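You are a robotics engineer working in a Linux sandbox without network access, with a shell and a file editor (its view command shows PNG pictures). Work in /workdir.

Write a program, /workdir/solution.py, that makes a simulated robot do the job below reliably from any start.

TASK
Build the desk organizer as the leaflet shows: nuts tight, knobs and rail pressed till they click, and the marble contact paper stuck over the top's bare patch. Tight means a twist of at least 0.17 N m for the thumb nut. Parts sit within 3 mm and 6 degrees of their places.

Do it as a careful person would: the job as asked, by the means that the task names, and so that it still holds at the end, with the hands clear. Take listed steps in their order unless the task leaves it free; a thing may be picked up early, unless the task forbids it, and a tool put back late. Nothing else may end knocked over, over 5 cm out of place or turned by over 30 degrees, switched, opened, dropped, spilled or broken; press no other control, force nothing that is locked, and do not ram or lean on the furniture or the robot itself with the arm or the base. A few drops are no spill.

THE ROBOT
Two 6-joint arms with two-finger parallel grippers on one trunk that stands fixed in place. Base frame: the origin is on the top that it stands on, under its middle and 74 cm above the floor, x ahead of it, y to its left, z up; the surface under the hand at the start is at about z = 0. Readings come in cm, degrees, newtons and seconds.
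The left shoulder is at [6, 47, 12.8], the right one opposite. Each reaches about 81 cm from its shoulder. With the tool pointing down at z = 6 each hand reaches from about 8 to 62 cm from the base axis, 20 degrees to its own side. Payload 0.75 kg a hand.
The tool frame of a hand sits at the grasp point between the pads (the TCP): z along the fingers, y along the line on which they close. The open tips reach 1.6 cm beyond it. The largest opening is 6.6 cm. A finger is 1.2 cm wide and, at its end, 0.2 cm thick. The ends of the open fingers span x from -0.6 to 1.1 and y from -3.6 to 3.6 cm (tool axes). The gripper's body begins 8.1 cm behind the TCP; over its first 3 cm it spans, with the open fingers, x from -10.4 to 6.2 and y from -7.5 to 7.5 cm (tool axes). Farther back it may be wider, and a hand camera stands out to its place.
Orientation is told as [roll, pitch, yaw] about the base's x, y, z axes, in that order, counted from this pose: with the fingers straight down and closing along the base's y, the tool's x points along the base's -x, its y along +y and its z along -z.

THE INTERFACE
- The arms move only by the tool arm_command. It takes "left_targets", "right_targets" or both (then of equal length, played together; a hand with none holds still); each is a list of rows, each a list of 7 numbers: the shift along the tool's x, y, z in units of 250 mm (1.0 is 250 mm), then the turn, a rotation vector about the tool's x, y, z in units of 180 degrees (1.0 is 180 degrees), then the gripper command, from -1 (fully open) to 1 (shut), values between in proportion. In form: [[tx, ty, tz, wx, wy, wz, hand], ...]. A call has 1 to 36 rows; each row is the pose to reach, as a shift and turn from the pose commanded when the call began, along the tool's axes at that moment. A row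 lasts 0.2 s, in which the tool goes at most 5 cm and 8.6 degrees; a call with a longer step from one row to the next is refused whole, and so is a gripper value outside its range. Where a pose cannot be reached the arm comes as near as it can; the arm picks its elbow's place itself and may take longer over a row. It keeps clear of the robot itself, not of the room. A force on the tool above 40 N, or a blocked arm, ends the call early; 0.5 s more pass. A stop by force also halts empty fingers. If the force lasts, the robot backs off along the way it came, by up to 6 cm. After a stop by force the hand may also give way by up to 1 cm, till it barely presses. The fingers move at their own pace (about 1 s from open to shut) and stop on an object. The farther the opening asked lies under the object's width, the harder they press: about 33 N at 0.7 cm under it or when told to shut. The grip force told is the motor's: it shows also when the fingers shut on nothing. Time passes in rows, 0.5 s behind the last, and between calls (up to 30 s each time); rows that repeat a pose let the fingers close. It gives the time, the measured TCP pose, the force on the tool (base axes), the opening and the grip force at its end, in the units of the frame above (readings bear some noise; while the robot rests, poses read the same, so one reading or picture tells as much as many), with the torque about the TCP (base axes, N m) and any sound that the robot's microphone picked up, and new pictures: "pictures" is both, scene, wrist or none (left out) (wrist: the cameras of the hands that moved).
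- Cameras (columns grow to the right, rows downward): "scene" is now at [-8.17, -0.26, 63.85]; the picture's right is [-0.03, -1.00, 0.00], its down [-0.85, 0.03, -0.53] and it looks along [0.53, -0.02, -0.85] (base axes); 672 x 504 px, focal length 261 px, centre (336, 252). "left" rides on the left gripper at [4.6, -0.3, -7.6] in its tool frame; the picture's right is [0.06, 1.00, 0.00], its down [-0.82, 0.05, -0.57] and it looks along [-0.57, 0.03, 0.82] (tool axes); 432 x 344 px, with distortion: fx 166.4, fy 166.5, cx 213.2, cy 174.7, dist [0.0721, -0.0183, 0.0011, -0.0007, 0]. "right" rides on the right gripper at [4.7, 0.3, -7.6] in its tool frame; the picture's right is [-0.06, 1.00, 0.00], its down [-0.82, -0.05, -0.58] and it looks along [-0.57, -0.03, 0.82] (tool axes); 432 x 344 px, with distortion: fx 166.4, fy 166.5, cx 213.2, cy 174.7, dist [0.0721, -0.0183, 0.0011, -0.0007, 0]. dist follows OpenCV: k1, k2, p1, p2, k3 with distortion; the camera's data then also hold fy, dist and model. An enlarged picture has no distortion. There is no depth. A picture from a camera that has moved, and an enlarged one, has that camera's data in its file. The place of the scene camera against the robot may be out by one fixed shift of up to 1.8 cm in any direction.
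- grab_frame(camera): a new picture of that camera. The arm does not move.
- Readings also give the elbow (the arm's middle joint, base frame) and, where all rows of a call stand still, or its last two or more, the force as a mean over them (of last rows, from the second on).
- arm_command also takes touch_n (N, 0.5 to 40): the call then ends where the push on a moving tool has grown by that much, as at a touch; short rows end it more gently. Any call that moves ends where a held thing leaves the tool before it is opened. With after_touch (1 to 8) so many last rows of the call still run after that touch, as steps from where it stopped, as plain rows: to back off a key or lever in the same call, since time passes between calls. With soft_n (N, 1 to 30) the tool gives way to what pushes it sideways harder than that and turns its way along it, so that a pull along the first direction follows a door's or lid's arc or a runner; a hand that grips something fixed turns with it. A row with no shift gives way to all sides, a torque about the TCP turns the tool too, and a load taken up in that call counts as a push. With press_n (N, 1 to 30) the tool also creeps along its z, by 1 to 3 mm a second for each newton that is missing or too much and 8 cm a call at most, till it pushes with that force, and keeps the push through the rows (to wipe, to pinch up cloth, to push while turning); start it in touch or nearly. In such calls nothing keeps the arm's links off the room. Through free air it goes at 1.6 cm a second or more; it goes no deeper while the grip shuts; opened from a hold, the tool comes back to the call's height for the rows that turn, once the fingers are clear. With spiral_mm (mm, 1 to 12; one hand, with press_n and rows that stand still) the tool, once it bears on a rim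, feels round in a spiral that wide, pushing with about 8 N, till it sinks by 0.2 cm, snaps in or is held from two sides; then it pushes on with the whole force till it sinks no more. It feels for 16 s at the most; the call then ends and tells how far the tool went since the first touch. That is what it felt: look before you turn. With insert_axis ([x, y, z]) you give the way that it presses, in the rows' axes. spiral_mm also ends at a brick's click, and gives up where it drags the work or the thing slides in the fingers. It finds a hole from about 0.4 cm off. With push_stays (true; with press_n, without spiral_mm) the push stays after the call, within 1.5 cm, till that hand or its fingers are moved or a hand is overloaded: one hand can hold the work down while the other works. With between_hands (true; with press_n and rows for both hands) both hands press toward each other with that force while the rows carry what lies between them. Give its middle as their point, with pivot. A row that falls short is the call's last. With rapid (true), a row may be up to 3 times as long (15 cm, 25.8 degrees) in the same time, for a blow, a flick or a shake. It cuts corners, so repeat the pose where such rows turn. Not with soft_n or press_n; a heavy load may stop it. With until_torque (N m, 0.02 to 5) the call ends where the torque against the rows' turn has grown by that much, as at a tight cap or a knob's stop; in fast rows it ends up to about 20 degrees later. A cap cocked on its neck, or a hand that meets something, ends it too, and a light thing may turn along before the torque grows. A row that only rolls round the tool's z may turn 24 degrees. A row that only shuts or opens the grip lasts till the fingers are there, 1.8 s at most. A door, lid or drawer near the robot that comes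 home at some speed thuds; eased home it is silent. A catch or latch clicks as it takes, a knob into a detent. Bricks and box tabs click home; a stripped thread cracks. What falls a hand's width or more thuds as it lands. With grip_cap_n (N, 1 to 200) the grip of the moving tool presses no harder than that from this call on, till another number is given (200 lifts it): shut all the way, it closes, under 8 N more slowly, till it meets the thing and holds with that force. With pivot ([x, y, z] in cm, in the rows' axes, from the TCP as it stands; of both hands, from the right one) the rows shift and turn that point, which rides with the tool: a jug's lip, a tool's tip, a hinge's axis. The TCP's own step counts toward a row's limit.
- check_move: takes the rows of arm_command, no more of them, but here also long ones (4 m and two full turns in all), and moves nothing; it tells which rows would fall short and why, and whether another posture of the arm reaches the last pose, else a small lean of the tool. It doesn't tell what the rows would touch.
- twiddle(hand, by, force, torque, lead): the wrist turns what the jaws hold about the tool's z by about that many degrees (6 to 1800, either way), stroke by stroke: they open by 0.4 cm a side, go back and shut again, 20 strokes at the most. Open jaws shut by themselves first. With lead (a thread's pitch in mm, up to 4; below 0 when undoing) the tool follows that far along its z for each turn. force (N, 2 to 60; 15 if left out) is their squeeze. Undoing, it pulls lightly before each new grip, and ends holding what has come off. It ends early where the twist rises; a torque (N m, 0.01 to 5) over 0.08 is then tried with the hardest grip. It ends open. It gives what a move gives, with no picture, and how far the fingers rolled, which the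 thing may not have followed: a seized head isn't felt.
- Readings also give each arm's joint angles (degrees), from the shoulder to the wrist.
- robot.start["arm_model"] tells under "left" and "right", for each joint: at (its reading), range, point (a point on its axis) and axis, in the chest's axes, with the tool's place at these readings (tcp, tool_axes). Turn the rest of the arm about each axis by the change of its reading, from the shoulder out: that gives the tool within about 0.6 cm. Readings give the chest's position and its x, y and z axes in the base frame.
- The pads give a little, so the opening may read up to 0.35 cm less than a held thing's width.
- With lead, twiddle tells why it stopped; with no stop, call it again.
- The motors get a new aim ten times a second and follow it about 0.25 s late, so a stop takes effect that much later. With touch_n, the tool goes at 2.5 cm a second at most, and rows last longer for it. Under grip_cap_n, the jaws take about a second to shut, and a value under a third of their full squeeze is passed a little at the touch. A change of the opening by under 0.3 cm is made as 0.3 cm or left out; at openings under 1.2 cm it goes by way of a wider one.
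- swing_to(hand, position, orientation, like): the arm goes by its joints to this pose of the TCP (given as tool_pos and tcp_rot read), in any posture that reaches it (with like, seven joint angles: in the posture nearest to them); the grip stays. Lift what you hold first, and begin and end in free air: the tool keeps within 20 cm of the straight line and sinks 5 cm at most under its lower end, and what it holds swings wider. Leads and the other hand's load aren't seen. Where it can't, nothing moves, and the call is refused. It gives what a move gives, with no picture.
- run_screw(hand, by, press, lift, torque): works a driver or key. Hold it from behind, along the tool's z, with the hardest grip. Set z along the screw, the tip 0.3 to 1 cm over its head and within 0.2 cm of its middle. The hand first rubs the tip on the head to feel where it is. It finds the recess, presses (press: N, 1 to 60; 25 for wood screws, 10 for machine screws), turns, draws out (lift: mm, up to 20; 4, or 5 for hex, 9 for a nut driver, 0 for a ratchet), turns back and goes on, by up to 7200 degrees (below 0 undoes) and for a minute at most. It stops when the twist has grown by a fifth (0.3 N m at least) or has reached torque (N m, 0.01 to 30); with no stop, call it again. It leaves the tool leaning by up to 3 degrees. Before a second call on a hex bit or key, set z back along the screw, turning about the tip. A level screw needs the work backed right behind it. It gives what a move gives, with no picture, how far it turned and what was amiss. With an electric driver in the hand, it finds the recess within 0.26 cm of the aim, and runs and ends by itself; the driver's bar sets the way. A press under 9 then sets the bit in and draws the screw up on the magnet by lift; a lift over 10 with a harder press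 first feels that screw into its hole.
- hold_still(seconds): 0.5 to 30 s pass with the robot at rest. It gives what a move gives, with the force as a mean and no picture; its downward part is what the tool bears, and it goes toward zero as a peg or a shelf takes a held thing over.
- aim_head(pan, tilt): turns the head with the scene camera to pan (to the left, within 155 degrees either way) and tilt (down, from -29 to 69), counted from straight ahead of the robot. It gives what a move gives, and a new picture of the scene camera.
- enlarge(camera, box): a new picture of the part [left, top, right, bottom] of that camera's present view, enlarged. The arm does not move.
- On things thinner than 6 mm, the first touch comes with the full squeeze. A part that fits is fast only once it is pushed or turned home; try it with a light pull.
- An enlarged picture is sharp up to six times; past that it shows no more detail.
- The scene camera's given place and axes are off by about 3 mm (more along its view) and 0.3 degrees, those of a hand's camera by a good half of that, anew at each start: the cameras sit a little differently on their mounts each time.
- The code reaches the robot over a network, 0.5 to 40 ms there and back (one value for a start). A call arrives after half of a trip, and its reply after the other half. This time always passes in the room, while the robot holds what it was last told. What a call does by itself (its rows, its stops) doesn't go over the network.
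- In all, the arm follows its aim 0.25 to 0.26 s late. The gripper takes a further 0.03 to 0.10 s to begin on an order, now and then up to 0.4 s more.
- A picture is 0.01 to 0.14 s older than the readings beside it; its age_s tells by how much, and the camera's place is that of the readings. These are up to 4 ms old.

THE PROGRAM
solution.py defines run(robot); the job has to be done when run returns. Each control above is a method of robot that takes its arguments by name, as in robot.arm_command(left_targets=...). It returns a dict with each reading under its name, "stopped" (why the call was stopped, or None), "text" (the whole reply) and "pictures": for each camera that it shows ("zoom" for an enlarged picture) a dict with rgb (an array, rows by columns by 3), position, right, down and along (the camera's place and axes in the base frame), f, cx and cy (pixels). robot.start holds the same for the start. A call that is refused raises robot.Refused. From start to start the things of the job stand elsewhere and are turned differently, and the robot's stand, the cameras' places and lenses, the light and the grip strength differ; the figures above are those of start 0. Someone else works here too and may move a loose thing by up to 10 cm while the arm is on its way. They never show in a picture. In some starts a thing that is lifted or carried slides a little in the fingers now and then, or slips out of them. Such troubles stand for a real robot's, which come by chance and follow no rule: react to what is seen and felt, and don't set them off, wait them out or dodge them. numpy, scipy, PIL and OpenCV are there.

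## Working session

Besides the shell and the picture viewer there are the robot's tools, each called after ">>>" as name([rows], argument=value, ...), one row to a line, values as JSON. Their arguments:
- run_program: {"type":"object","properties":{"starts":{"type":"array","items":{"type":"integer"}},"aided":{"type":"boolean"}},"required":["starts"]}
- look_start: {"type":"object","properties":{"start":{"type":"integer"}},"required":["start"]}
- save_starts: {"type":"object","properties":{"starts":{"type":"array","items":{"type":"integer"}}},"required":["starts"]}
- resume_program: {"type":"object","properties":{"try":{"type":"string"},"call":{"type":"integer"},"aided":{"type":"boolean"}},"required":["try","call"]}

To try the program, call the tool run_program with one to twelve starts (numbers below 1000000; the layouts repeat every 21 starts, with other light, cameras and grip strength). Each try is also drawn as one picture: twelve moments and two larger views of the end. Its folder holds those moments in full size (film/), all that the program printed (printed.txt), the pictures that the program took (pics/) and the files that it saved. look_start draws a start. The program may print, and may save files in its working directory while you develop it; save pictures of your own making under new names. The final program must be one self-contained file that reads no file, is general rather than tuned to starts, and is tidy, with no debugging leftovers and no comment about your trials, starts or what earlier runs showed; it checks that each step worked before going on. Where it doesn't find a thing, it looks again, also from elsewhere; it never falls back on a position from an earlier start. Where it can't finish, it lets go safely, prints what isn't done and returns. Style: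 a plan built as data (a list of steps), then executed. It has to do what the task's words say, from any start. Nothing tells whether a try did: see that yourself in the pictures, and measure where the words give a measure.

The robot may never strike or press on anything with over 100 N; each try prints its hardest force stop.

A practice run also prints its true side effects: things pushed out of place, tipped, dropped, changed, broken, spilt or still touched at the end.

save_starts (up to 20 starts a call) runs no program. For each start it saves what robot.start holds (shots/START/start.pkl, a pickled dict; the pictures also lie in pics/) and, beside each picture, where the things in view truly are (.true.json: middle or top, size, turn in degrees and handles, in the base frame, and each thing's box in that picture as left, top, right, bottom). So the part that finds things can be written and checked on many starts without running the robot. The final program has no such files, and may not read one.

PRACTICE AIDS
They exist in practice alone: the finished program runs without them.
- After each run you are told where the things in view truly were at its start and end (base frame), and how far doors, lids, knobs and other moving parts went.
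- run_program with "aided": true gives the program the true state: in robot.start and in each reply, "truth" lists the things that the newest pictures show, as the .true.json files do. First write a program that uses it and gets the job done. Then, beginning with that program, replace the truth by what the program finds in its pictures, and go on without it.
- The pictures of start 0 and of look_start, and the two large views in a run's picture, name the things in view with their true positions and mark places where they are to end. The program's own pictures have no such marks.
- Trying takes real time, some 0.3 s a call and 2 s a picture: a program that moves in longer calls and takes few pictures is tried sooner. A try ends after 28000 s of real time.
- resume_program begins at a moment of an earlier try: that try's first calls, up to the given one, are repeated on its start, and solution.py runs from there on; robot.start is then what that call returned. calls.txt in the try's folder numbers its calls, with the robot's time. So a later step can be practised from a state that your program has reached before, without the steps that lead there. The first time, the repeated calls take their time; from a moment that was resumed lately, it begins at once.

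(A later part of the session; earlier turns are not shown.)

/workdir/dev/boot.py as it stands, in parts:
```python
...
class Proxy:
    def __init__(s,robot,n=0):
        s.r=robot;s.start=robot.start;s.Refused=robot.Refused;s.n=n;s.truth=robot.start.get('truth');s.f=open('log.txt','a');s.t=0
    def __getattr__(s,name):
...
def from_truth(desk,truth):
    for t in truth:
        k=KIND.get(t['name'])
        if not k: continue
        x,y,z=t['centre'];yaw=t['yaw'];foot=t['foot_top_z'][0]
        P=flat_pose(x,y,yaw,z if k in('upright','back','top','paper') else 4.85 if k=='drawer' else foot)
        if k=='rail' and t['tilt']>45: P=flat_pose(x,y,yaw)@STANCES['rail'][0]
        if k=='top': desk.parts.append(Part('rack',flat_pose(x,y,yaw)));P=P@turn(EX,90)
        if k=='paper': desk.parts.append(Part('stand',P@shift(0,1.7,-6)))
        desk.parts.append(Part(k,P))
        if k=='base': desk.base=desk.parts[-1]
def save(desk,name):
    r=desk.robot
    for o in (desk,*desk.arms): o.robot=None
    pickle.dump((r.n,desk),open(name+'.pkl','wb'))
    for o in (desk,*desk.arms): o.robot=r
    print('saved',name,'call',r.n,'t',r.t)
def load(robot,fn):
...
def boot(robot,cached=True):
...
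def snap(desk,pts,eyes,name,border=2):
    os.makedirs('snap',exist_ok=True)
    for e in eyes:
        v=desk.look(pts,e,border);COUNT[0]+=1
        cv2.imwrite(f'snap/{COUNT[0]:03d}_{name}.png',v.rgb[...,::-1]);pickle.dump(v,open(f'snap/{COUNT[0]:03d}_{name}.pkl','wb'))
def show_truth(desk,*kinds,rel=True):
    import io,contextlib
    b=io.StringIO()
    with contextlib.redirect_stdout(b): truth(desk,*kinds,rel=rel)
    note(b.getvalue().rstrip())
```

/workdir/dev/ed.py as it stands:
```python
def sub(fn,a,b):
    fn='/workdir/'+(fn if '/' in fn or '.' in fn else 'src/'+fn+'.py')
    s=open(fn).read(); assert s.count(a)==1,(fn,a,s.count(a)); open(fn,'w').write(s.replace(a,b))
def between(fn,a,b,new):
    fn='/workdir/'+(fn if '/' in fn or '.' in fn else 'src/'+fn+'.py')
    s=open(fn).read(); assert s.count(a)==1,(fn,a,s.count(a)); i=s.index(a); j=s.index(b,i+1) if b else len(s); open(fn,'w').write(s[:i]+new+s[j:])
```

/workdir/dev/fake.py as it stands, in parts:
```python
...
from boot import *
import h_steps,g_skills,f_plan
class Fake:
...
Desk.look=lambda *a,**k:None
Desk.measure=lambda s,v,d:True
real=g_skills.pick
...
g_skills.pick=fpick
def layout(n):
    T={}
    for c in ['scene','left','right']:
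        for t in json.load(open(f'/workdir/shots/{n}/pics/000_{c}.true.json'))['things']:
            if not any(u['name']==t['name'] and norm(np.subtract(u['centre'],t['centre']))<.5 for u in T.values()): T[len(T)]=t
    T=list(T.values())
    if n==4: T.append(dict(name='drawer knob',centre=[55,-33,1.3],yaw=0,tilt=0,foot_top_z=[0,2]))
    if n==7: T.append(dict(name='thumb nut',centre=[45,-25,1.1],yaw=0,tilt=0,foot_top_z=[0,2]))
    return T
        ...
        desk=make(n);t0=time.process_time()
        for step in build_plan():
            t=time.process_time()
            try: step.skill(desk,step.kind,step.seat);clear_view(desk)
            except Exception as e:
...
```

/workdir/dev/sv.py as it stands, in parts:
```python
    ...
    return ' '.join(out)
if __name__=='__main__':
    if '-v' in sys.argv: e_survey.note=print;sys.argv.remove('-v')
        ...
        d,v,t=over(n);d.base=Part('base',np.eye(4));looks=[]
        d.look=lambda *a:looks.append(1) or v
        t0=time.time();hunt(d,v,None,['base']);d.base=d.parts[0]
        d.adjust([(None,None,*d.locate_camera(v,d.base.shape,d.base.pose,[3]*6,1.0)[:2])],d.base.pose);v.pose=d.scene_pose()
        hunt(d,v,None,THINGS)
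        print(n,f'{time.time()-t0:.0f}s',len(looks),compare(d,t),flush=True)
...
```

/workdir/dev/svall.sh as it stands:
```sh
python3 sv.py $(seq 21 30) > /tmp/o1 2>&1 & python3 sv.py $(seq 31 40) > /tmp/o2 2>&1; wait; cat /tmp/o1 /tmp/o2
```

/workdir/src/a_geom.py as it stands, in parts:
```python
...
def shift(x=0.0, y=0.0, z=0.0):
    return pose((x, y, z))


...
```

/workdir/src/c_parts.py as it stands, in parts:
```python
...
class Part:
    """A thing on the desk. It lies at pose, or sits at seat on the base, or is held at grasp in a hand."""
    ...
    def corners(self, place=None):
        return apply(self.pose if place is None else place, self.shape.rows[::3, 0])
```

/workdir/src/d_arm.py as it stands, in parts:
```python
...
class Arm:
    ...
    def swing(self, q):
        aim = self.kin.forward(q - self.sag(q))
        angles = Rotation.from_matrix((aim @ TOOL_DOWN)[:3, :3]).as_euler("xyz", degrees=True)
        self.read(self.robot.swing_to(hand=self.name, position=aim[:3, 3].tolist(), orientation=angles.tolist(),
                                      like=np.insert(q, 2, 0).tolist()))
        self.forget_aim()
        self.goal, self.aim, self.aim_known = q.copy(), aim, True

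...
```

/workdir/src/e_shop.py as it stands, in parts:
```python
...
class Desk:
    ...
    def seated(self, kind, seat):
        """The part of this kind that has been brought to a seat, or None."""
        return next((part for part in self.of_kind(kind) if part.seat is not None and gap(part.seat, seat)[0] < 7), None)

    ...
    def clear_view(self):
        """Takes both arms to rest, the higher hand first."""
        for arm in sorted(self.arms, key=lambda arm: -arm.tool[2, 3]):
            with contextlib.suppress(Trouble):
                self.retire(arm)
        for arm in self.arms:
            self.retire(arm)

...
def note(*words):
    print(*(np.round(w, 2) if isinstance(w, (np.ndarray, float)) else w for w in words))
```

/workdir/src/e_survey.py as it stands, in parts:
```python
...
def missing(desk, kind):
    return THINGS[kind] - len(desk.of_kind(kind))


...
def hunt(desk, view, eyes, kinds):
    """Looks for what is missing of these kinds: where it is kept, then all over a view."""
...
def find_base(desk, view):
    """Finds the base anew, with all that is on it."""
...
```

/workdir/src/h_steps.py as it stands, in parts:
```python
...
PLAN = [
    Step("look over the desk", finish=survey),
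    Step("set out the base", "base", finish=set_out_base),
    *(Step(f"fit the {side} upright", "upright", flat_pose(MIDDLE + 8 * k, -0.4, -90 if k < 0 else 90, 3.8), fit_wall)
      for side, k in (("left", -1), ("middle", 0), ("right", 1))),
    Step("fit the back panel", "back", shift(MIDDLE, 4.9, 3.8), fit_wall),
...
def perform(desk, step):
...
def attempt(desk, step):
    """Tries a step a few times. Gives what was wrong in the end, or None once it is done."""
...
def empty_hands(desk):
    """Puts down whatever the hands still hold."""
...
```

```bash
cd /workdir/dev; cat > devrun.py <<'E'
from boot import *
import h_steps,g_skills,io,contextlib
def failed(desk,step,e):
    print(step.name,'FAILED',str(e)[:110],'call',desk.robot.n);e_shop.note('FAILED '+traceback.format_exc(limit=-3))
    snap(desk,desk.base.corners(),[None],'fail',8)
    show_truth(desk,step.kind)
h_steps.SNAP=snap;h_steps.TRUTH=show_truth;h_steps.FAILED=failed
def dev_run(robot,resume=None,first=0,last=99,skip=(),fix=None):
    desk=load(robot,resume) if resume else Desk(Proxy(robot))
    if fix: fix(desk)
    t0=time.time()
    for k,step in enumerate(h_steps.PLAN):
        if k<first or k>last or k in skip: continue
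        with contextlib.redirect_stdout(io.StringIO()): save(desk,f's{k}')
        e_shop.note(f'#### {k} {step.name} call {desk.robot.n} t {desk.robot.t} real {time.time()-t0:.0f} cpu {time.process_time():.0f}')
        flaw=h_steps.attempt(desk,step)
        show_truth(desk,step.kind,rel=step.kind!='base')
        if flaw: print('NOT DONE',k,step.name)
        if flaw and not (step.bring and desk.seated(step.kind,step.seat)) or os.path.exists('/workdir/STOP'):
            h_steps.empty_hands(desk);break
    save(desk,'end');print('real',round(time.time()-t0),'cpu',round(time.process_time()))
E
cat > /tmp/e.py <<'E'
from ed import *
sub('dev/boot.py',"    b=io.StringIO()\n","    b=io.StringIO()\n    if not desk.robot.truth: return\n")
sub('dev/boot.py',"s.truth=robot.start.get('truth')","s.truth='truth' in robot.start")
sub('dev/boot.py',"P@shift(0,1.7,-6)","P@shift(0,1.75,-6)")
sub('dev/sv.py',"hunt(d,v,None,['base']);d.base=d.parts[0]","d.parts=[d.base];find_base(d,v)")
sub('dev/sv.py',"hunt(d,v,None,THINGS)","hunt(d,v,[None],THINGS);pickle.dump(d.parts,open(f'/workdir/cache/parts{n%21}.pkl','wb'))")
sub('dev/sv.py',"lambda *a:looks","lambda *a,**k:looks")
between('dev/fake.py','def layout(n):',"if __name__",'''EXTRA={0:('knob',53,31),4:('knob',55,-33),7:('nut',45,-25),12:('knob',53,-1)}
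def make(n):
    r=Fake(n);desk=r.desk=Desk(r);r.aims={};r.w={};r.picking=False
    for a in desk.arms: a.swing(Arm.REST)
    desk.parts=pickle.load(open(f'/workdir/cache/parts{n}.pkl','rb'));desk.base=desk.parts[0]
    if n in EXTRA and missing(desk,EXTRA[n][0]): desk.parts.append(Part(EXTRA[n][0],shift(*EXTRA[n][1:])))
    return desk
''')
sub('dev/fake.py','for step in build_plan():','for step in PLAN[1:]:')
sub('dev/fake.py','try: step.skill(desk,step.kind,step.seat);clear_view(desk)','try: perform(desk,step);desk.clear_view()')
sub('dev/fake.py','import h_steps,g_skills,f_plan','import h_steps,g_skills,f_plan,e_survey')
E
python3 - < /tmp/e.py; sh svall.sh
cat > fall.sh <<'E'
python3 fake.py $(seq 0 9) > /tmp/o1 2>&1 & python3 fake.py $(seq 10 19) > /tmp/o2 2>&1; wait; cat /tmp/o1 /tmp/o2
E
```

```text
21 37s 24 rail:0.99z-0.0 MISSING:knob(1/1)
22 39s 26 rail:0.98z-0.0
23 33s 24 rail:0.94z0.6
24 21s 26 rail:0.90z1.1
25 36s 23 rail:0.97z-0.0 MISSING:knob(1/1)
26 38s 25 rail:0.98z0.6
27 35s 28 rail:0.99z-0.0
28 34s 25 rail:0.87z-0.0 MISSING:nut(1/1)
29 42s 30 rail:0.97z-0.0
30 37s 30 rail:0.97z-0.0
31 38s 24 rail:0.91z0.6
32 36s 24 rail:0.93z0.6
33 25s 23 rail:0.98z1.1 MISSING:knob(1/2)
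34 49s 28 rail:0.98z-0.0
35 35s 26 rail:0.97z-0.0
36 29s 29 rail:0.95z-0.0
37 36s 35 stand:0.74 rail:0.97z-0.0
38 30s 24 rail:0.94z-0.0
39 38s 29 rail:0.74z-0.0
40 39s 28 rail:0.98z-0.0
```

```bash
cd /workdir/dev; sh fall.sh
```

```text
Traceback (most recent call last):
  File "/workdir/dev/fake.py", line 55, in <module>
    try: perform(desk,step);desk.clear_view()
         ~~~~~~~^^^^^^^^^^^
  File "/workdir/src/h_steps.py", line 400, in perform
    check_desk(desk)
    ~~~~~~~~~~^^^^^^
  File "/workdir/src/e_survey.py", line 155, in check_desk
    if desk.measure([view], {seen: 0.8}, 0.5) or seen.count < 40:
       ~~~~~~~~~~~~^^^^^^^^^^^^^^^^^^^^^^^^^^
TypeError: <lambda>() takes 3 positional arguments but 4 were given
Traceback (most recent call last):
  File "/workdir/dev/fake.py", line 55, in <module>
    try: perform(desk,step);desk.clear_view()
         ~~~~~~~^^^^^^^^^^^
  File "/workdir/src/h_steps.py", line 400, in perform
    check_desk(desk)
    ~~~~~~~~~~^^^^^^
  File "/workdir/src/e_survey.py", line 155, in check_desk
    if desk.measure([view], {seen: 0.8}, 0.5) or seen.count < 40:
       ~~~~~~~~~~~~^^^^^^^^^^^^^^^^^^^^^^^^^^
TypeError: <lambda>() takes 3 positional arguments but 4 were given
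Traceback (most recent call last):
  File "/workdir/dev/fake.py", line 55, in <module>
    try: perform(desk,step);desk.clear_view()
         ~~~~~~~^^^^^^^^^^^
  File "/workdir/src/h_steps.py", line 400, in perform
    check_desk(desk)
    ~~~~~~~~~~^^^^^^
  File "/workdir/src/e_survey.py", line 155, in check_desk
    if desk.measure([view], {seen: 0.8}, 0.5) or seen.count < 40:
       ~~~~~~~~~~~~^^^^^^^^^^^^^^^^^^^^^^^^^^
TypeError: <lambda>() takes 3 positional arguments but 4 were given
Traceback (most recent call last):
  File "/workdir/dev/fake.py", line 55, in <module>
    try: perform(desk,step);desk.clear_view()
         ~~~~~~~^^^^^^^^^^^
  File "/workdir/src/h_steps.py", line 400, in perform
    check_desk(desk)
    ~~~~~~~~~~^^^^^^
  File "/workdir/src/e_survey.py", line 155, in check_desk
    if desk.measure([view], {seen: 0.8}, 0.5) or seen.count < 40:
       ~~~~~~~~~~~~^^^^^^^^^^^^^^^^^^^^^^^^^^
TypeError: <lambda>() takes 3 positional arguments but 4 were given
Traceback (most recent call last):
  File "/workdir/dev/fake.py", line 55, in <module>
    try: perform(desk,step);desk.clear_view()
         ~~~~~~~^^^^^^^^^^^
  File "/workdir/src/h_steps.py", line 400, in perform
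    check_desk(desk)
    ~~~~~~~~~~^^^^^^
  File "/workdir/src/e_survey.py", line 155, in check_desk
    if desk.measure([view], {seen: 0.8}, 0.5) or seen.count < 40:
       ~~~~~~~~~~~~^^^^^^^^^^^^^^^^^^^^^^^^^^
TypeError: <lambda>() takes 3 positional arguments but 4 were given
Traceback (most recent call last):
  File "/workdir/dev/fake.py", line 55, in <module>
    try: perform(desk,step);desk.clear_view()
         ~~~~~~~^^^^^^^^^^^
  File "/workdir/src/h_steps.py", line 400, in perform
    check_desk(desk)
    ~~~~~~~~~~^^^^^^
  File "/workdir/src/e_survey.py", line 155, in check_desk
    if desk.measure([view], {seen: 0.8}, 0.5) or seen.count < 40:
       ~~~~~~~~~~~~^^^^^^^^^^^^^^^^^^^^^^^^^^
TypeError: <lambda>() takes 3 positional arguments but 4 were given
Traceback (most recent call last):
  File "/workdir/dev/fake.py", line 55, in <module>
    try: perform(desk,step);desk.clear_view()
         ~~~~~~~^^^^^^^^^^^
  File "/workdir/src/h_steps.py", line 400, in perform
    check_desk(desk)
    ~~~~~~~~~~^^^^^^
  File "/workdir/src/e_survey.py", line 155, in check_desk
    if desk.measure([view], {seen: 0.8}, 0.5) or seen.count < 40:
       ~~~~~~~~~~~~^^^^^^^^^^^^^^^^^^^^^^^^^^
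TypeError: <lambda>() takes 3 positional arguments but 4 were given
Traceback (most recent call last):
  File "/workdir/dev/fake.py", line 55, in <module>
    try: perform(desk,step);desk.clear_view()
         ~~~~~~~^^^^^^^^^^^
  File "/workdir/src/h_steps.py", line 400, in perform
    check_desk(desk)
    ~~~~~~~~~~^^^^^^
  File "/workdir/src/e_survey.py", line 155, in check_desk
    if desk.measure([view], {seen: 0.8}, 0.5) or seen.count < 40:
       ~~~~~~~~~~~~^^^^^^^^^^^^^^^^^^^^^^^^^^
TypeError: <lambda>() takes 3 positional arguments but 4 were given
Traceback (most recent call last):
  File "/workdir/dev/fake.py", line 55, in <module>
    try: perform(desk,step);desk.clear_view()
         ~~~~~~~^^^^^^^^^^^
  File "/workdir/src/h_steps.py", line 400, in perform
    check_desk(desk)
    ~~~~~~~~~~^^^^^^
  File "/workdir/src/e_survey.py", line 155, in check_desk
    if desk.measure([view], {seen: 0.8}, 0.5) or seen.count < 40:
       ~~~~~~~~~~~~^^^^^^^^^^^^^^^^^^^^^^^^^^
TypeError: <lambda>() takes 3 positional arguments but 4 were given
Traceback (most recent call last):
  File "/workdir/src/g_skills.py", line 140, in __init__
    self.part, self.stop = fetch(desk, kind, site)
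                           ~~~~~^^^^^^^^^^^^^^^^^^
  File "/workdir/src/g_skills.py", line 92, in fetch
    find(desk, kind)
    ~~~~^^^^^^^^^^^^
  File "/workdir/src/e_survey.py", line 129, in find
    hunt(desk, desk.overview(), [None], [kind])
               ~~~~~~~~~~~~~^^
  File "/workdir/src/e_shop.py", line 90, in overview
    tiles = [[self.robot.enlarge(camera="scene", box=[u, v, u + width // 3, v + height // 3])["pictures"]["zoom"]
              ^^^^^^^^^^^^^^^^^^
AttributeError: 'Fake' object has no attribute 'enlarge'
Traceback (most recent call last):
  File "/workdir/src/g_skills.py", line 140, in __init__
    self.part, self.stop = fetch(desk, kind, site)
                           ~~~~~^^^^^^^^^^^^^^^^^^
  File "/workdir/src/g_skills.py", line 92, in fetch
    find(desk, kind)
    ~~~~^^^^^^^^^^^^
  File "/workdir/src/e_survey.py", line 129, in find
    hunt(desk, desk.overview(), [None], [kind])
               ~~~~~~~~~~~~~^^
  File "/workdir/src/e_shop.py", line 90, in overview
    tiles = [[self.robot.enlarge(camera="scene", box=[u, v, u + width // 3, v + height // 3])["pictures"]["zoom"]
              ^^^^^^^^^^^^^^^^^^
AttributeError: 'Fake' object has no attribute 'enlarge'
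Traceback (most recent call last):
  File "/workdir/src/g_skills.py", line 140, in __init__
    self.part, self.stop = fetch(desk, kind, site)
                           ~~~~~^^^^^^^^^^^^^^^^^^
  File "/workdir/src/g_skills.py", line 92, in fetch
    find(desk, kind)
    ~~~~^^^^^^^^^^^^
  File "/workdir/src/e_survey.py", line 129, in find
    hunt(desk, desk.overview(), [None], [kind])
               ~~~~~~~~~~~~~^^
  File "/workdir/src/e_shop.py", line 90, in overview
    tiles = [[self.robot.enlarge(camera="scene", box=[u, v, u + width // 3, v + height // 3])["pictures"]["zoom"]
              ^^^^^^^^^^^^^^^^^^
AttributeError: 'Fake' object has no attribute 'enlarge'
Traceback (most recent call last):
  File "/workdir/dev/fake.py", line 55, in <module>
    try: perform(desk,step);desk.clear_view()
         ~~~~~~~^^^^^^^^^^^
  File "/workdir/src/h_steps.py", line 402, in perform
    step.bring(desk, step.kind, step.seat)
    ~~~~~~~~~~^^^^^^^^^^^^^^^^^^^^^^^^^^^^
  File "/workdir/src/h_steps.py", line 297, in fit_knob
    job = Fitting(desk, kind, drawer, shift(z=4.85 - PEG))
  File "/workdir/src/g_skills.py", line 139, in __init__
    site = seat_site(kind, host.pose @ seat)
                           ^^^^^^^^^
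AttributeError: 'NoneType' object has no attribute 'pose'
Traceback (most recent call last):
  File "/workdir/dev/fake.py", line 55, in <module>
    try: perform(desk,step);desk.clear_view()
         ~~~~~~~^^^^^^^^^^^
  File "/workdir/src/h_steps.py", line 402, in perform
    step.bring(desk, step.kind, step.seat)
    ~~~~~~~~~~^^^^^^^^^^^^^^^^^^^^^^^^^^^^
  File "/workdir/src/h_steps.py", line 297, in fit_knob
    job = Fitting(desk, kind, drawer, shift(z=4.85 - PEG))
  File "/workdir/src/g_skills.py", line 139, in __init__
    site = seat_site(kind, host.pose @ seat)
                           ^^^^^^^^^
AttributeError: 'NoneType' object has no attribute 'pose'
Traceback (most recent call last):
  File "/workdir/src/g_skills.py", line 140, in __init__
    self.part, self.stop = fetch(desk, kind, site)
                           ~~~~~^^^^^^^^^^^^^^^^^^
  File "/workdir/src/g_skills.py", line 92, in fetch
    find(desk, kind)
    ~~~~^^^^^^^^^^^^
  File "/workdir/src/e_survey.py", line 129, in find
    hunt(desk, desk.overview(), [None], [kind])
               ~~~~~~~~~~~~~^^
  File "/workdir/src/e_shop.py", line 90, in overview
    tiles = [[self.robot.enlarge(camera="scene", box=[u, v, u + width // 3, v + height // 3])["pictures"]["zoom"]
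              ^^^^^^^^^^^^^^^^^^
AttributeError: 'Fake' object has no attribute 'enlarge'
Traceback (most recent call last):
  File "/workdir/src/g_skills.py", line 140, in __init__
    self.part, self.stop = fetch(desk, kind, site)
                           ~~~~~^^^^^^^^^^^^^^^^^^
  File "/workdir/src/g_skills.py", line 92, in fetch
    find(desk, kind)
    ~~~~^^^^^^^^^^^^
  File "/workdir/src/e_survey.py", line 129, in find
    hunt(desk, desk.overview(), [None], [kind])
               ~~~~~~~~~~~~~^^
  File "/workdir/src/e_shop.py", line 90, in overview
    tiles = [[self.robot.enlarge(camera="scene", box=[u, v, u + width // 3, v + height // 3])["pictures"]["zoom"]
              ^^^^^^^^^^^^^^^^^^
AttributeError: 'Fake' object has no attribute 'enlarge'
0 
   !!set out the base: TypeError('<lambda>() takes 3 positional arguments but 4 were given')
 
   !!fit the left upright: TypeError('<lambda>() takes 3 positional arguments but 4 were given')
 
   !!fit the middle upright: TypeError('<lambda>() takes 3 positional arguments but 4 were given')
 
   !!fit the right upright: TypeError('<lambda>() takes 3 positional arguments but 4 were given')
 
   !!fit the back panel: TypeError('<lambda>() takes 3 positional arguments but 4 were given')
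 
   !!lay the top on: TypeError('<lambda>() takes 3 positional arguments but 4 were given')
 
   !!start the left nut: TypeError('<lambda>() takes 3 positional arguments but 4 were given')
 
   !!start the right nut: TypeError('<lambda>() takes 3 positional arguments but 4 were given')
 
   !!tighten the nuts: TypeError('<lambda>() takes 3 positional arguments but 4 were given')
 
   !!press the rail in: AttributeError("'Fake' object has no attribute 'enlarge'")
 
   !!slide the left drawer in: AttributeError("'Fake' object has no attribute 'enlarge'")
 
   !!slide the right drawer in: AttributeError("'Fake' object has no attribute 'enlarge'")
 
   !!press the left knob in: AttributeError("'NoneType' object has no attribute 'pose'")
 
   !!press the right knob in: AttributeError("'NoneType' object has no attribute 'pose'")
 
   !!set the tall cup in: AttributeError("'Fake' object has no attribute 'enlarge'")
 
   !!set the short cup in: AttributeError("'Fake' object has no attribute 'enlarge'")
 sim 69 cpu 1
Traceback (most recent call last):
  File "/workdir/dev/fake.py", line 55, in <module>
    try: perform(desk,step);desk.clear_view()
         ~~~~~~~^^^^^^^^^^^
  File "/workdir/src/h_steps.py", line 400, in perform
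    check_desk(desk)
    ~~~~~~~~~~^^^^^^
  File "/workdir/src/e_survey.py", line 155, in check_desk
    if desk.measure([view], {seen: 0.8}, 0.5) or seen.count < 40:
       ~~~~~~~~~~~~^^^^^^^^^^^^^^^^^^^^^^^^^^
TypeError: <lambda>() takes 3 positional arguments but 4 were given
Traceback (most recent call last):
  File "/workdir/dev/fake.py", line 55, in <module>
    try: perform(desk,step);desk.clear_view()
         ~~~~~~~^^^^^^^^^^^
  File "/workdir/src/h_steps.py", line 400, in perform
    check_desk(desk)
    ~~~~~~~~~~^^^^^^
  File "/workdir/src/e_survey.py", line 155, in check_desk
    if desk.measure([view], {seen: 0.8}, 0.5) or seen.count < 40:
       ~~~~~~~~~~~~^^^^^^^^^^^^^^^^^^^^^^^^^^
TypeError: <lambda>() takes 3 positional arguments but 4 were given
Traceback (most recent call last):
  File "/workdir/dev/fake.py", line 55, in <module>
    try: perform(desk,step);desk.clear_view()
         ~~~~~~~^^^^^^^^^^^
  File "/workdir/src/h_steps.py", line 400, in perform
    check_desk(desk)
    ~~~~~~~~~~^^^^^^
  File "/workdir/src/e_survey.py", line 155, in check_desk
    if desk.measure([view], {seen: 0.8}, 0.5) or seen.count < 40:
       ~~~~~~~~~~~~^^^^^^^^^^^^^^^^^^^^^^^^^^
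TypeError: <lambda>() takes 3 positional arguments but 4 were given
Traceback (most recent call last):
  File "/workdir/dev/fake.py", line 55, in <module>
    try: perform(desk,step);desk.clear_view()
         ~~~~~~~^^^^^^^^^^^
  File "/workdir/src/h_steps.py", line 400, in perform
    check_desk(desk)
    ~~~~~~~~~~^^^^^^
  File "/workdir/src/e_survey.py", line 155, in check_desk
    if desk.measure([view], {seen: 0.8}, 0.5) or seen.count < 40:
       ~~~~~~~~~~~~^^^^^^^^^^^^^^^^^^^^^^^^^^
TypeError: <lambda>() takes 3 positional arguments but 4 were given
Traceback (most recent call last):
  File "/workdir/dev/fake.py", line 55, in <module>
    try: perform(desk,step);desk.clear_view()
         ~~~~~~~^^^^^^^^^^^
  File "/workdir/src/h_steps.py", line 400, in perform
    check_desk(desk)
    ~~~~~~~~~~^^^^^^
  File "/workdir/src/e_survey.py", line 155, in check_desk
    if desk.measure([view], {seen: 0.8}, 0.5) or seen.count < 40:
       ~~~~~~~~~~~~^^^^^^^^^^^^^^^^^^^^^^^^^^
TypeError: <lambda>() takes 3 positional arguments but 4 were given
Traceback (most recent call last):
  File "/workdir/dev/fake.py", line 55, in <module>
    try: perform(desk,step);desk.clear_view()
         ~~~~~~~^^^^^^^^^^^
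  File "/workdir/src/h_steps.py", line 400, in perform
    check_desk(desk)
    ~~~~~~~~~~^^^^^^
  File "/workdir/src/e_survey.py", line 155, in check_desk
    if desk.measure([view], {seen: 0.8}, 0.5) or seen.count < 40:
       ~~~~~~~~~~~~^^^^^^^^^^^^^^^^^^^^^^^^^^
TypeError: <lambda>() takes 3 positional arguments but 4 were given
Traceback (most recent call last):
  File "/workdir/dev/fake.py", line 55, in <module>
    try: perform(desk,step);desk.clear_view()
         ~~~~~~~^^^^^^^^^^^
  File "/workdir/src/h_steps.py", line 400, in perform
    check_desk(desk)
    ~~~~~~~~~~^^^^^^
  File "/workdir/src/e_survey.py", line 155, in check_desk
    if desk.measure([view], {seen: 0.8}, 0.5) or seen.count < 40:
       ~~~~~~~~~~~~^^^^^^^^^^^^^^^^^^^^^^^^^^
TypeError: <lambda>() takes 3 positional arguments but 4 were given
Traceback (most recent call last):
  File "/workdir/dev/fake.py", line 55, in <module>
    try: perform(desk,step);desk.clear_view()
         ~~~~~~~^^^^^^^^^^^
  File "/workdir/src/h_steps.py", line 400, in perform
    check_desk(desk)
    ~~~~~~~~~~^^^^^^
  File "/workdir/src/e_survey.py", line 155, in check_desk
    if desk.measure([view], {seen: 0.8}, 0.5) or seen.count < 40:
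       ~~~~~~~~~~~~^^^^^^^^^^^^^^^^^^^^^^^^^^
TypeError: <lambda>() takes 3 positional arguments but 4 were given
Traceback (most recent call last):
  File "/workdir/dev/fake.py", line 55, in <module>
    try: perform(desk,step);desk.clear_view()
         ~~~~~~~^^^^^^^^^^^
  File "/workdir/src/h_steps.py", line 400, in perform
    check_desk(desk)
    ~~~~~~~~~~^^^^^^
  File "/workdir/src/e_survey.py", line 155, in check_desk
    if desk.measure([view], {seen: 0.8}, 0.5) or seen.count < 40:
       ~~~~~~~~~~~~^^^^^^^^^^^^^^^^^^^^^^^^^^
< truncated lines 327-4253 >
...^^
  File "/workdir/src/e_shop.py", line 90, in overview
    tiles = [[self.robot.enlarge(camera="scene", box=[u, v, u + width // 3, v + height // 3])["pictures"]["zoom"]
              ^^^^^^^^^^^^^^^^^^
AttributeError: 'Fake' object has no attribute 'enlarge'
Traceback (most recent call last):
  File "/workdir/dev/fake.py", line 55, in <module>
    try: perform(desk,step);desk.clear_view()
         ~~~~~~~^^^^^^^^^^^
  File "/workdir/src/h_steps.py", line 402, in perform
    step.bring(desk, step.kind, step.seat)
    ~~~~~~~~~~^^^^^^^^^^^^^^^^^^^^^^^^^^^^
  File "/workdir/src/h_steps.py", line 297, in fit_knob
    job = Fitting(desk, kind, drawer, shift(z=4.85 - PEG))
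  File "/workdir/src/g_skills.py", line 139, in __init__
    site = seat_site(kind, host.pose @ seat)
                           ^^^^^^^^^
AttributeError: 'NoneType' object has no attribute 'pose'
Traceback (most recent call last):
  File "/workdir/dev/fake.py", line 55, in <module>
    try: perform(desk,step);desk.clear_view()
         ~~~~~~~^^^^^^^^^^^
  File "/workdir/src/h_steps.py", line 402, in perform
    step.bring(desk, step.kind, step.seat)
    ~~~~~~~~~~^^^^^^^^^^^^^^^^^^^^^^^^^^^^
  File "/workdir/src/h_steps.py", line 297, in fit_knob
    job = Fitting(desk, kind, drawer, shift(z=4.85 - PEG))
  File "/workdir/src/g_skills.py", line 139, in __init__
    site = seat_site(kind, host.pose @ seat)
                           ^^^^^^^^^
AttributeError: 'NoneType' object has no attribute 'pose'
Traceback (most recent call last):
  File "/workdir/src/g_skills.py", line 140, in __init__
    self.part, self.stop = fetch(desk, kind, site)
                           ~~~~~^^^^^^^^^^^^^^^^^^
  File "/workdir/src/g_skills.py", line 92, in fetch
    find(desk, kind)
    ~~~~^^^^^^^^^^^^
  File "/workdir/src/e_survey.py", line 129, in find
    hunt(desk, desk.overview(), [None], [kind])
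               ~~~~~~~~~~~~~^^
  File "/workdir/src/e_shop.py", line 90, in overview
    tiles = [[self.robot.enlarge(camera="scene", box=[u, v, u + width // 3, v + height // 3])["pictures"]["zoom"]
              ^^^^^^^^^^^^^^^^^^
AttributeError: 'Fake' object has no attribute 'enlarge'
Traceback (most recent call last):
  File "/workdir/src/g_skills.py", line 140, in __init__
    self.part, self.stop = fetch(desk, kind, site)
                           ~~~~~^^^^^^^^^^^^^^^^^^
  File "/workdir/src/g_skills.py", line 92, in fetch
    find(desk, kind)
    ~~~~^^^^^^^^^^^^
  File "/workdir/src/e_survey.py", line 129, in find
    hunt(desk, desk.overview(), [None], [kind])
               ~~~~~~~~~~~~~^^
  File "/workdir/src/e_shop.py", line 90, in overview
    tiles = [[self.robot.enlarge(camera="scene", box=[u, v, u + width // 3, v + height // 3])["pictures"]["zoom"]
              ^^^^^^^^^^^^^^^^^^
AttributeError: 'Fake' object has no attribute 'enlarge'
18 
   !!set out the base: TypeError('<lambda>() takes 3 positional arguments but 4 were given')
 
   !!fit the left upright: TypeError('<lambda>() takes 3 positional arguments but 4 were given')
 
   !!fit the middle upright: TypeError('<lambda>() takes 3 positional arguments but 4 were given')
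 
   !!fit the right upright: TypeError('<lambda>() takes 3 positional arguments but 4 were given')
 
   !!fit the back panel: TypeError('<lambda>() takes 3 positional arguments but 4 were given')
 
   !!lay the top on: TypeError('<lambda>() takes 3 positional arguments but 4 were given')
 
   !!start the left nut: TypeError('<lambda>() takes 3 positional arguments but 4 were given')
 
   !!start the right nut: TypeError('<lambda>() takes 3 positional arguments but 4 were given')
 
   !!tighten the nuts: TypeError('<lambda>() takes 3 positional arguments but 4 were given')
 
   !!press the rail in: AttributeError("'Fake' object has no attribute 'enlarge'")
 
   !!slide the left drawer in: AttributeError("'Fake' object has no attribute 'enlarge'")
 
   !!slide the right drawer in: AttributeError("'Fake' object has no attribute 'enlarge'")
 
   !!press the left knob in: AttributeError("'NoneType' object has no attribute 'pose'")
 
   !!press the right knob in: AttributeError("'NoneType' object has no attribute 'pose'")
 
   !!set the tall cup in: AttributeError("'Fake' object has no attribute 'enlarge'")
 
   !!set the short cup in: AttributeError("'Fake' object has no attribute 'enlarge'")
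 sim 70 cpu 1
Traceback (most recent call last):
  File "/workdir/dev/fake.py", line 55, in <module>
    try: perform(desk,step);desk.clear_view()
         ~~~~~~~^^^^^^^^^^^
  File "/workdir/src/h_steps.py", line 400, in perform
    check_desk(desk)
    ~~~~~~~~~~^^^^^^
  File "/workdir/src/e_survey.py", line 155, in check_desk
    if desk.measure([view], {seen: 0.8}, 0.5) or seen.count < 40:
       ~~~~~~~~~~~~^^^^^^^^^^^^^^^^^^^^^^^^^^
TypeError: <lambda>() takes 3 positional arguments but 4 were given
Traceback (most recent call last):
  File "/workdir/dev/fake.py", line 55, in <module>
    try: perform(desk,step);desk.clear_view()
         ~~~~~~~^^^^^^^^^^^
  File "/workdir/src/h_steps.py", line 400, in perform
    check_desk(desk)
    ~~~~~~~~~~^^^^^^
  File "/workdir/src/e_survey.py", line 155, in check_desk
    if desk.measure([view], {seen: 0.8}, 0.5) or seen.count < 40:
       ~~~~~~~~~~~~^^^^^^^^^^^^^^^^^^^^^^^^^^
TypeError: <lambda>() takes 3 positional arguments but 4 were given
Traceback (most recent call last):
  File "/workdir/dev/fake.py", line 55, in <module>
    try: perform(desk,step);desk.clear_view()
         ~~~~~~~^^^^^^^^^^^
  File "/workdir/src/h_steps.py", line 400, in perform
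    check_desk(desk)
    ~~~~~~~~~~^^^^^^
  File "/workdir/src/e_survey.py", line 155, in check_desk
    if desk.measure([view], {seen: 0.8}, 0.5) or seen.count < 40:
       ~~~~~~~~~~~~^^^^^^^^^^^^^^^^^^^^^^^^^^
TypeError: <lambda>() takes 3 positional arguments but 4 were given
Traceback (most recent call last):
  File "/workdir/dev/fake.py", line 55, in <module>
    try: perform(desk,step);desk.clear_view()
         ~~~~~~~^^^^^^^^^^^
  File "/workdir/src/h_steps.py", line 400, in perform
    check_desk(desk)
    ~~~~~~~~~~^^^^^^
  File "/workdir/src/e_survey.py", line 155, in check_desk
    if desk.measure([view], {seen: 0.8}, 0.5) or seen.count < 40:
       ~~~~~~~~~~~~^^^^^^^^^^^^^^^^^^^^^^^^^^
TypeError: <lambda>() takes 3 positional arguments but 4 were given
Traceback (most recent call last):
  File "/workdir/dev/fake.py", line 55, in <module>
    try: perform(desk,step);desk.clear_view()
         ~~~~~~~^^^^^^^^^^^
  File "/workdir/src/h_steps.py", line 400, in perform
    check_desk(desk)
    ~~~~~~~~~~^^^^^^
  File "/workdir/src/e_survey.py", line 155, in check_desk
    if desk.measure([view], {seen: 0.8}, 0.5) or seen.count < 40:
       ~~~~~~~~~~~~^^^^^^^^^^^^^^^^^^^^^^^^^^
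TypeError: <lambda>() takes 3 positional arguments but 4 were given
Traceback (most recent call last):
  File "/workdir/dev/fake.py", line 55, in <module>
    try: perform(desk,step);desk.clear_view()
         ~~~~~~~^^^^^^^^^^^
  File "/workdir/src/h_steps.py", line 400, in perform
    check_desk(desk)
    ~~~~~~~~~~^^^^^^
  File "/workdir/src/e_survey.py", line 155, in check_desk
    if desk.measure([view], {seen: 0.8}, 0.5) or seen.count < 40:
       ~~~~~~~~~~~~^^^^^^^^^^^^^^^^^^^^^^^^^^
TypeError: <lambda>() takes 3 positional arguments but 4 were given
Traceback (most recent call last):
  File "/workdir/dev/fake.py", line 55, in <module>
    try: perform(desk,step);desk.clear_view()
         ~~~~~~~^^^^^^^^^^^
  File "/workdir/src/h_steps.py", line 400, in perform
    check_desk(desk)
    ~~~~~~~~~~^^^^^^
  File "/workdir/src/e_survey.py", line 155, in check_desk
    if desk.measure([view], {seen: 0.8}, 0.5) or seen.count < 40:
       ~~~~~~~~~~~~^^^^^^^^^^^^^^^^^^^^^^^^^^
TypeError: <lambda>() takes 3 positional arguments but 4 were given
Traceback (most recent call last):
  File "/workdir/dev/fake.py", line 55, in <module>
    try: perform(desk,step);desk.clear_view()
         ~~~~~~~^^^^^^^^^^^
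  File "/workdir/src/h_steps.py", line 400, in perform
    check_desk(desk)
    ~~~~~~~~~~^^^^^^
  File "/workdir/src/e_survey.py", line 155, in check_desk
    if desk.measure([view], {seen: 0.8}, 0.5) or seen.count < 40:
       ~~~~~~~~~~~~^^^^^^^^^^^^^^^^^^^^^^^^^^
TypeError: <lambda>() takes 3 positional arguments but 4 were given
Traceback (most recent call last):
  File "/workdir/dev/fake.py", line 55, in <module>
    try: perform(desk,step);desk.clear_view()
         ~~~~~~~^^^^^^^^^^^
  File "/workdir/src/h_steps.py", line 400, in perform
    check_desk(desk)
    ~~~~~~~~~~^^^^^^
  File "/workdir/src/e_survey.py", line 155, in check_desk
    if desk.measure([view], {seen: 0.8}, 0.5) or seen.count < 40:
       ~~~~~~~~~~~~^^^^^^^^^^^^^^^^^^^^^^^^^^
TypeError: <lambda>() takes 3 positional arguments but 4 were given
Traceback (most recent call last):
  File "/workdir/src/g_skills.py", line 140, in __init__
    self.part, self.stop = fetch(desk, kind, site)
                           ~~~~~^^^^^^^^^^^^^^^^^^
  File "/workdir/src/g_skills.py", line 92, in fetch
    find(desk, kind)
    ~~~~^^^^^^^^^^^^
  File "/workdir/src/e_survey.py", line 129, in find
    hunt(desk, desk.overview(), [None], [kind])
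               ~~~~~~~~~~~~~^^
  File "/workdir/src/e_shop.py", line 90, in overview
    tiles = [[self.robot.enlarge(camera="scene", box=[u, v, u + width // 3, v + height // 3])["pictures"]["zoom"]
              ^^^^^^^^^^^^^^^^^^
AttributeError: 'Fake' object has no attribute 'enlarge'
Traceback (most recent call last):
  File "/workdir/src/g_skills.py", line 140, in __init__
    self.part, self.stop = fetch(desk, kind, site)
                           ~~~~~^^^^^^^^^^^^^^^^^^
  File "/workdir/src/g_skills.py", line 92, in fetch
    find(desk, kind)
    ~~~~^^^^^^^^^^^^
  File "/workdir/src/e_survey.py", line 129, in find
    hunt(desk, desk.overview(), [None], [kind])
               ~~~~~~~~~~~~~^^
  File "/workdir/src/e_shop.py", line 90, in overview
    tiles = [[self.robot.enlarge(camera="scene", box=[u, v, u + width // 3, v + height // 3])["pictures"]["zoom"]
              ^^^^^^^^^^^^^^^^^^
AttributeError: 'Fake' object has no attribute 'enlarge'
Traceback (most recent call last):
  File "/workdir/src/g_skills.py", line 140, in __init__
    self.part, self.stop = fetch(desk, kind, site)
                           ~~~~~^^^^^^^^^^^^^^^^^^
  File "/workdir/src/g_skills.py", line 92, in fetch
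    find(desk, kind)
    ~~~~^^^^^^^^^^^^
  File "/workdir/src/e_survey.py", line 129, in find
    hunt(desk, desk.overview(), [None], [kind])
               ~~~~~~~~~~~~~^^
  File "/workdir/src/e_shop.py", line 90, in overview
    tiles = [[self.robot.enlarge(camera="scene", box=[u, v, u + width // 3, v + height // 3])["pictures"]["zoom"]
              ^^^^^^^^^^^^^^^^^^
AttributeError: 'Fake' object has no attribute 'enlarge'
Traceback (most recent call last):
  File "/workdir/dev/fake.py", line 55, in <module>
    try: perform(desk,step);desk.clear_view()
         ~~~~~~~^^^^^^^^^^^
  File "/workdir/src/h_steps.py", line 402, in perform
    step.bring(desk, step.kind, step.seat)
    ~~~~~~~~~~^^^^^^^^^^^^^^^^^^^^^^^^^^^^
  File "/workdir/src/h_steps.py", line 297, in fit_knob
    job = Fitting(desk, kind, drawer, shift(z=4.85 - PEG))
  File "/workdir/src/g_skills.py", line 139, in __init__
    site = seat_site(kind, host.pose @ seat)
                           ^^^^^^^^^
AttributeError: 'NoneType' object has no attribute 'pose'
Traceback (most recent call last):
  File "/workdir/dev/fake.py", line 55, in <module>
    try: perform(desk,step);desk.clear_view()
         ~~~~~~~^^^^^^^^^^^
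  File "/workdir/src/h_steps.py", line 402, in perform
    step.bring(desk, step.kind, step.seat)
    ~~~~~~~~~~^^^^^^^^^^^^^^^^^^^^^^^^^^^^
  File "/workdir/src/h_steps.py", line 297, in fit_knob
    job = Fitting(desk, kind, drawer, shift(z=4.85 - PEG))
  File "/workdir/src/g_skills.py", line 139, in __init__
    site = seat_site(kind, host.pose @ seat)
                           ^^^^^^^^^
AttributeError: 'NoneType' object has no attribute 'pose'
Traceback (most recent call last):
  File "/workdir/src/g_skills.py", line 140, in __init__
    self.part, self.stop = fetch(desk, kind, site)
                           ~~~~~^^^^^^^^^^^^^^^^^^
  File "/workdir/src/g_skills.py", line 92, in fetch
    find(desk, kind)
    ~~~~^^^^^^^^^^^^
  File "/workdir/src/e_survey.py", line 129, in find
    hunt(desk, desk.overview(), [None], [kind])
               ~~~~~~~~~~~~~^^
  File "/workdir/src/e_shop.py", line 90, in overview
    tiles = [[self.robot.enlarge(camera="scene", box=[u, v, u + width // 3, v + height // 3])["pictures"]["zoom"]
              ^^^^^^^^^^^^^^^^^^
AttributeError: 'Fake' object has no attribute 'enlarge'
Traceback (most recent call last):
  File "/workdir/src/g_skills.py", line 140, in __init__
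    self.part, self.stop = fetch(desk, kind, site)
                           ~~~~~^^^^^^^^^^^^^^^^^^
  File "/workdir/src/g_skills.py", line 92, in fetch
    find(desk, kind)
    ~~~~^^^^^^^^^^^^
  File "/workdir/src/e_survey.py", line 129, in find
    hunt(desk, desk.overview(), [None], [kind])
               ~~~~~~~~~~~~~^^
  File "/workdir/src/e_shop.py", line 90, in overview
    tiles = [[self.robot.enlarge(camera="scene", box=[u, v, u + width // 3, v + height // 3])["pictures"]["zoom"]
              ^^^^^^^^^^^^^^^^^^
AttributeError: 'Fake' object has no attribute 'enlarge'
19 
   !!set out the base: TypeError('<lambda>() takes 3 positional arguments but 4 were given')
 
   !!fit the left upright: TypeError('<lambda>() takes 3 positional arguments but 4 were given')
 
   !!fit the middle upright: TypeError('<lambda>() takes 3 positional arguments but 4 were given')
 
   !!fit the right upright: TypeError('<lambda>() takes 3 positional arguments but 4 were given')
 
   !!fit the back panel: TypeError('<lambda>() takes 3 positional arguments but 4 were given')
 
   !!lay the top on: TypeError('<lambda>() takes 3 positional arguments but 4 were given')
 
   !!start the left nut: TypeError('<lambda>() takes 3 positional arguments but 4 were given')
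 
   !!start the right nut: TypeError('<lambda>() takes 3 positional arguments but 4 were given')
 
   !!tighten the nuts: TypeError('<lambda>() takes 3 positional arguments but 4 were given')
 
   !!press the rail in: AttributeError("'Fake' object has no attribute 'enlarge'")
 
   !!slide the left drawer in: AttributeError("'Fake' object has no attribute 'enlarge'")
 
   !!slide the right drawer in: AttributeError("'Fake' object has no attribute 'enlarge'")
 
   !!press the left knob in: AttributeError("'NoneType' object has no attribute 'pose'")
 
   !!press the right knob in: AttributeError("'NoneType' object has no attribute 'pose'")
 
   !!set the tall cup in: AttributeError("'Fake' object has no attribute 'enlarge'")
 
   !!set the short cup in: AttributeError("'Fake' object has no attribute 'enlarge'")
 sim 69 cpu 1
```

```bash
cd /workdir/dev; sed -i 's/^Desk.measure=lambda s,v,d:True/Desk.measure=lambda *a:True/' fake.py
cat > fall.sh <<'E'
python3 fake.py $(seq 0 9) > /tmp/o1 2>&1 & python3 fake.py $(seq 10 19) > /tmp/o2 2>&1; wait; cat /tmp/o1 /tmp/o2 | grep -v '^ *$' | cut -c1-260 | head -c 6000
E
sh fall.sh
```

```text
Traceback (most recent call last):
  File "/workdir/dev/fake.py", line 55, in <module>
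    try: perform(desk,step);desk.clear_view()
         ~~~~~~~^^^^^^^^^^^
  File "/workdir/src/h_steps.py", line 402, in perform
    step.bring(desk, step.kind, step.seat)
    ~~~~~~~~~~^^^^^^^^^^^^^^^^^^^^^^^^^^^^
  File "/workdir/src/h_steps.py", line 320, in fit_cup
    check_seat(desk, job.part, job.place)
    ^^^^^^^^^^
NameError: name 'check_seat' is not defined. Did you mean: 'check_desk'?
Traceback (most recent call last):
  File "/workdir/dev/fake.py", line 55, in <module>
    try: perform(desk,step);desk.clear_view()
         ~~~~~~~^^^^^^^^^^^
  File "/workdir/src/h_steps.py", line 402, in perform
    step.bring(desk, step.kind, step.seat)
    ~~~~~~~~~~^^^^^^^^^^^^^^^^^^^^^^^^^^^^
  File "/workdir/src/h_steps.py", line 320, in fit_cup
    check_seat(desk, job.part, job.place)
    ^^^^^^^^^^
NameError: name 'check_seat' is not defined. Did you mean: 'check_desk'?
0 <32,2,-87:10> nut*R7 papeR6 PARK:drawer drawR6 PARK:knob draw*R5 
   !!set the tall cup in: NameError("name 'check_seat' is not defined")
   !!set the short cup in: NameError("name 'check_seat' is not defined")
 sim 852 cpu 28
Traceback (most recent call last):
  File "/workdir/dev/fake.py", line 55, in <module>
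    try: perform(desk,step);desk.clear_view()
         ~~~~~~~^^^^^^^^^^^
  File "/workdir/src/h_steps.py", line 402, in perform
    step.bring(desk, step.kind, step.seat)
    ~~~~~~~~~~^^^^^^^^^^^^^^^^^^^^^^^^^^^^
  File "/workdir/src/h_steps.py", line 320, in fit_cup
    check_seat(desk, job.part, job.place)
    ^^^^^^^^^^
NameError: name 'check_seat' is not defined. Did you mean: 'check_desk'?
Traceback (most recent call last):
  File "/workdir/dev/fake.py", line 55, in <module>
    try: perform(desk,step);desk.clear_view()
         ~~~~~~~^^^^^^^^^^^
  File "/workdir/src/h_steps.py", line 402, in perform
    step.bring(desk, step.kind, step.seat)
    ~~~~~~~~~~^^^^^^^^^^^^^^^^^^^^^^^^^^^^
  File "/workdir/src/h_steps.py", line 320, in fit_cup
    check_seat(desk, job.part, job.place)
    ^^^^^^^^^^
NameError: name 'check_seat' is not defined. Did you mean: 'check_desk'?
1 <23,4,-12:7> <30,4,-90:9> <30,3,-75:8> <28,2,-60:9> <25,0,-45:9> baseR4 PARK:knob [6s] nut*R4 nut*R4 draw*R5 [7s] draw*R5 
   !!set the tall cup in: NameError("name 'check_seat' is not defined")
   !!set the short cup in: NameError("name 'check_seat' is not defined")
 sim 890 cpu 30
Traceback (most recent call last):
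  File "/workdir/dev/fake.py", line 55, in <module>
    try: perform(desk,step);desk.clear_view()
         ~~~~~~~^^^^^^^^^^^
  File "/workdir/src/h_steps.py", line 402, in perform
    step.bring(desk, step.kind, step.seat)
    ~~~~~~~~~~^^^^^^^^^^^^^^^^^^^^^^^^^^^^
  File "/workdir/src/h_steps.py", line 320, in fit_cup
    check_seat(desk, job.part, job.place)
    ^^^^^^^^^^
NameError: name 'check_seat' is not defined. Did you mean: 'check_desk'?
Traceback (most recent call last):
  File "/workdir/dev/fake.py", line 55, in <module>
    try: perform(desk,step);desk.clear_view()
         ~~~~~~~^^^^^^^^^^^
  File "/workdir/src/h_steps.py", line 402, in perform
    step.bring(desk, step.kind, step.seat)
    ~~~~~~~~~~^^^^^^^^^^^^^^^^^^^^^^^^^^^^
  File "/workdir/src/h_steps.py", line 320, in fit_cup
    check_seat(desk, job.part, job.place)
    ^^^^^^^^^^
NameError: name 'check_seat' is not defined. Did you mean: 'check_desk'?
2 <27,2,-90:19> <29,1,-90:20> <27,0,-75:17> <25,-2,-60:16> <23,-4,-45:11> baseR8 PARK:nut baseR4 PARK:short cup [7s] railL4 draw*R5 draw*R5 
   !!set the tall cup in: NameError("name 'check_seat' is not defined")
   !!set the short cup in: NameError("name 'check_seat' is not defined")
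 sim 904 cpu 26
Traceback (most recent call last):
  File "/workdir/dev/fake.py", line 55, in <module>
    try: perform(desk,step);desk.clear_view()
         ~~~~~~~^^^^^^^^^^^
  File "/workdir/src/h_steps.py", line 402, in perform
    step.bring(desk, step.kind, step.seat)
    ~~~~~~~~~~^^^^^^^^^^^^^^^^^^^^^^^^^^^^
  File "/workdir/src/h_steps.py", line 320, in fit_cup
    check_seat(desk, job.part, job.place)
    ^^^^^^^^^^
NameError: name 'check_seat' is not defined. Did you mean: 'check_desk'?
Traceback (most recent call last):
  File "/workdir/dev/fake.py", line 55, in <module>
    try: perform(desk,step);desk.clear_view()
         ~~~~~~~^^^^^^^^^^^
  File "/workdir/src/h_steps.py", line 402, in perform
    step.bring(desk, step.kind, step.seat)
    ~~~~~~~~~~^^^^^^^^^^^^^^^^^^^^^^^^^^^^
  File "/workdir/src/h_steps.py", line 320, in fit_cup
    check_seat(desk, job.part, job.place)
    ^^^^^^^^^^
NameError: name 'check_seat' is not defined. Did you mean: 'check_desk'?
3 <32,-2,-88:13> topL5 nut*R4 papeR6 PARK:drawer 
   !!stick the paper over the patch: Trouble('the right arm finds no free way')
   !!set the tall cup in: NameError("name 'check_seat' is not defined")
   !!set the short cup in: NameError("name 'check_seat' is not defined")
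 sim 756 cpu 20
Traceback (most recent call last):
  File "/workdir/dev/fake.py", line 55, in <module>
    try: perform(desk,step);desk.clear_view()
         ~~~~~~~^^^^^^^^^^^
  File "/workdir/src/h_steps.py", line 402, in perform
    step.bring(desk, step.kind, step.seat)
    ~~~~~~~~~~^^^^^^^^^^^^^^^^^^^^^^^^^^^^
  File "/workdir/src/h_steps.py", line 320, in fit_cup
    check_seat(desk, job.part, job.place)
    ^^^^^^^^^^
NameError: name 'check_seat' is not defined. Did you mean: 'check_desk'?
Traceback (most recent call last):
  File "/workdir/dev/fake.py", line 55, in <module>
    try: perform(desk,step);desk.clear_view()
         ~~~~~~~^^^^^^^^^^^
  File "/workdir/src/h_steps.py", line 402, in perform
    step.bring(desk, step.kind, step.seat)
    ~~~~~~~~~~^^^^^^^^^^^^^^^^^^^^^^^^^^^^
  File "/workdir/src/h_steps.py", line 320, in fit_cup
    check_seat(desk, job.part, job.place)
    ^^^^^^^^^^
NameError: name 'check_seat' is not defined. Did you mean: 'check_desk'?
4 <32,-9,-90:40> <31,-
```

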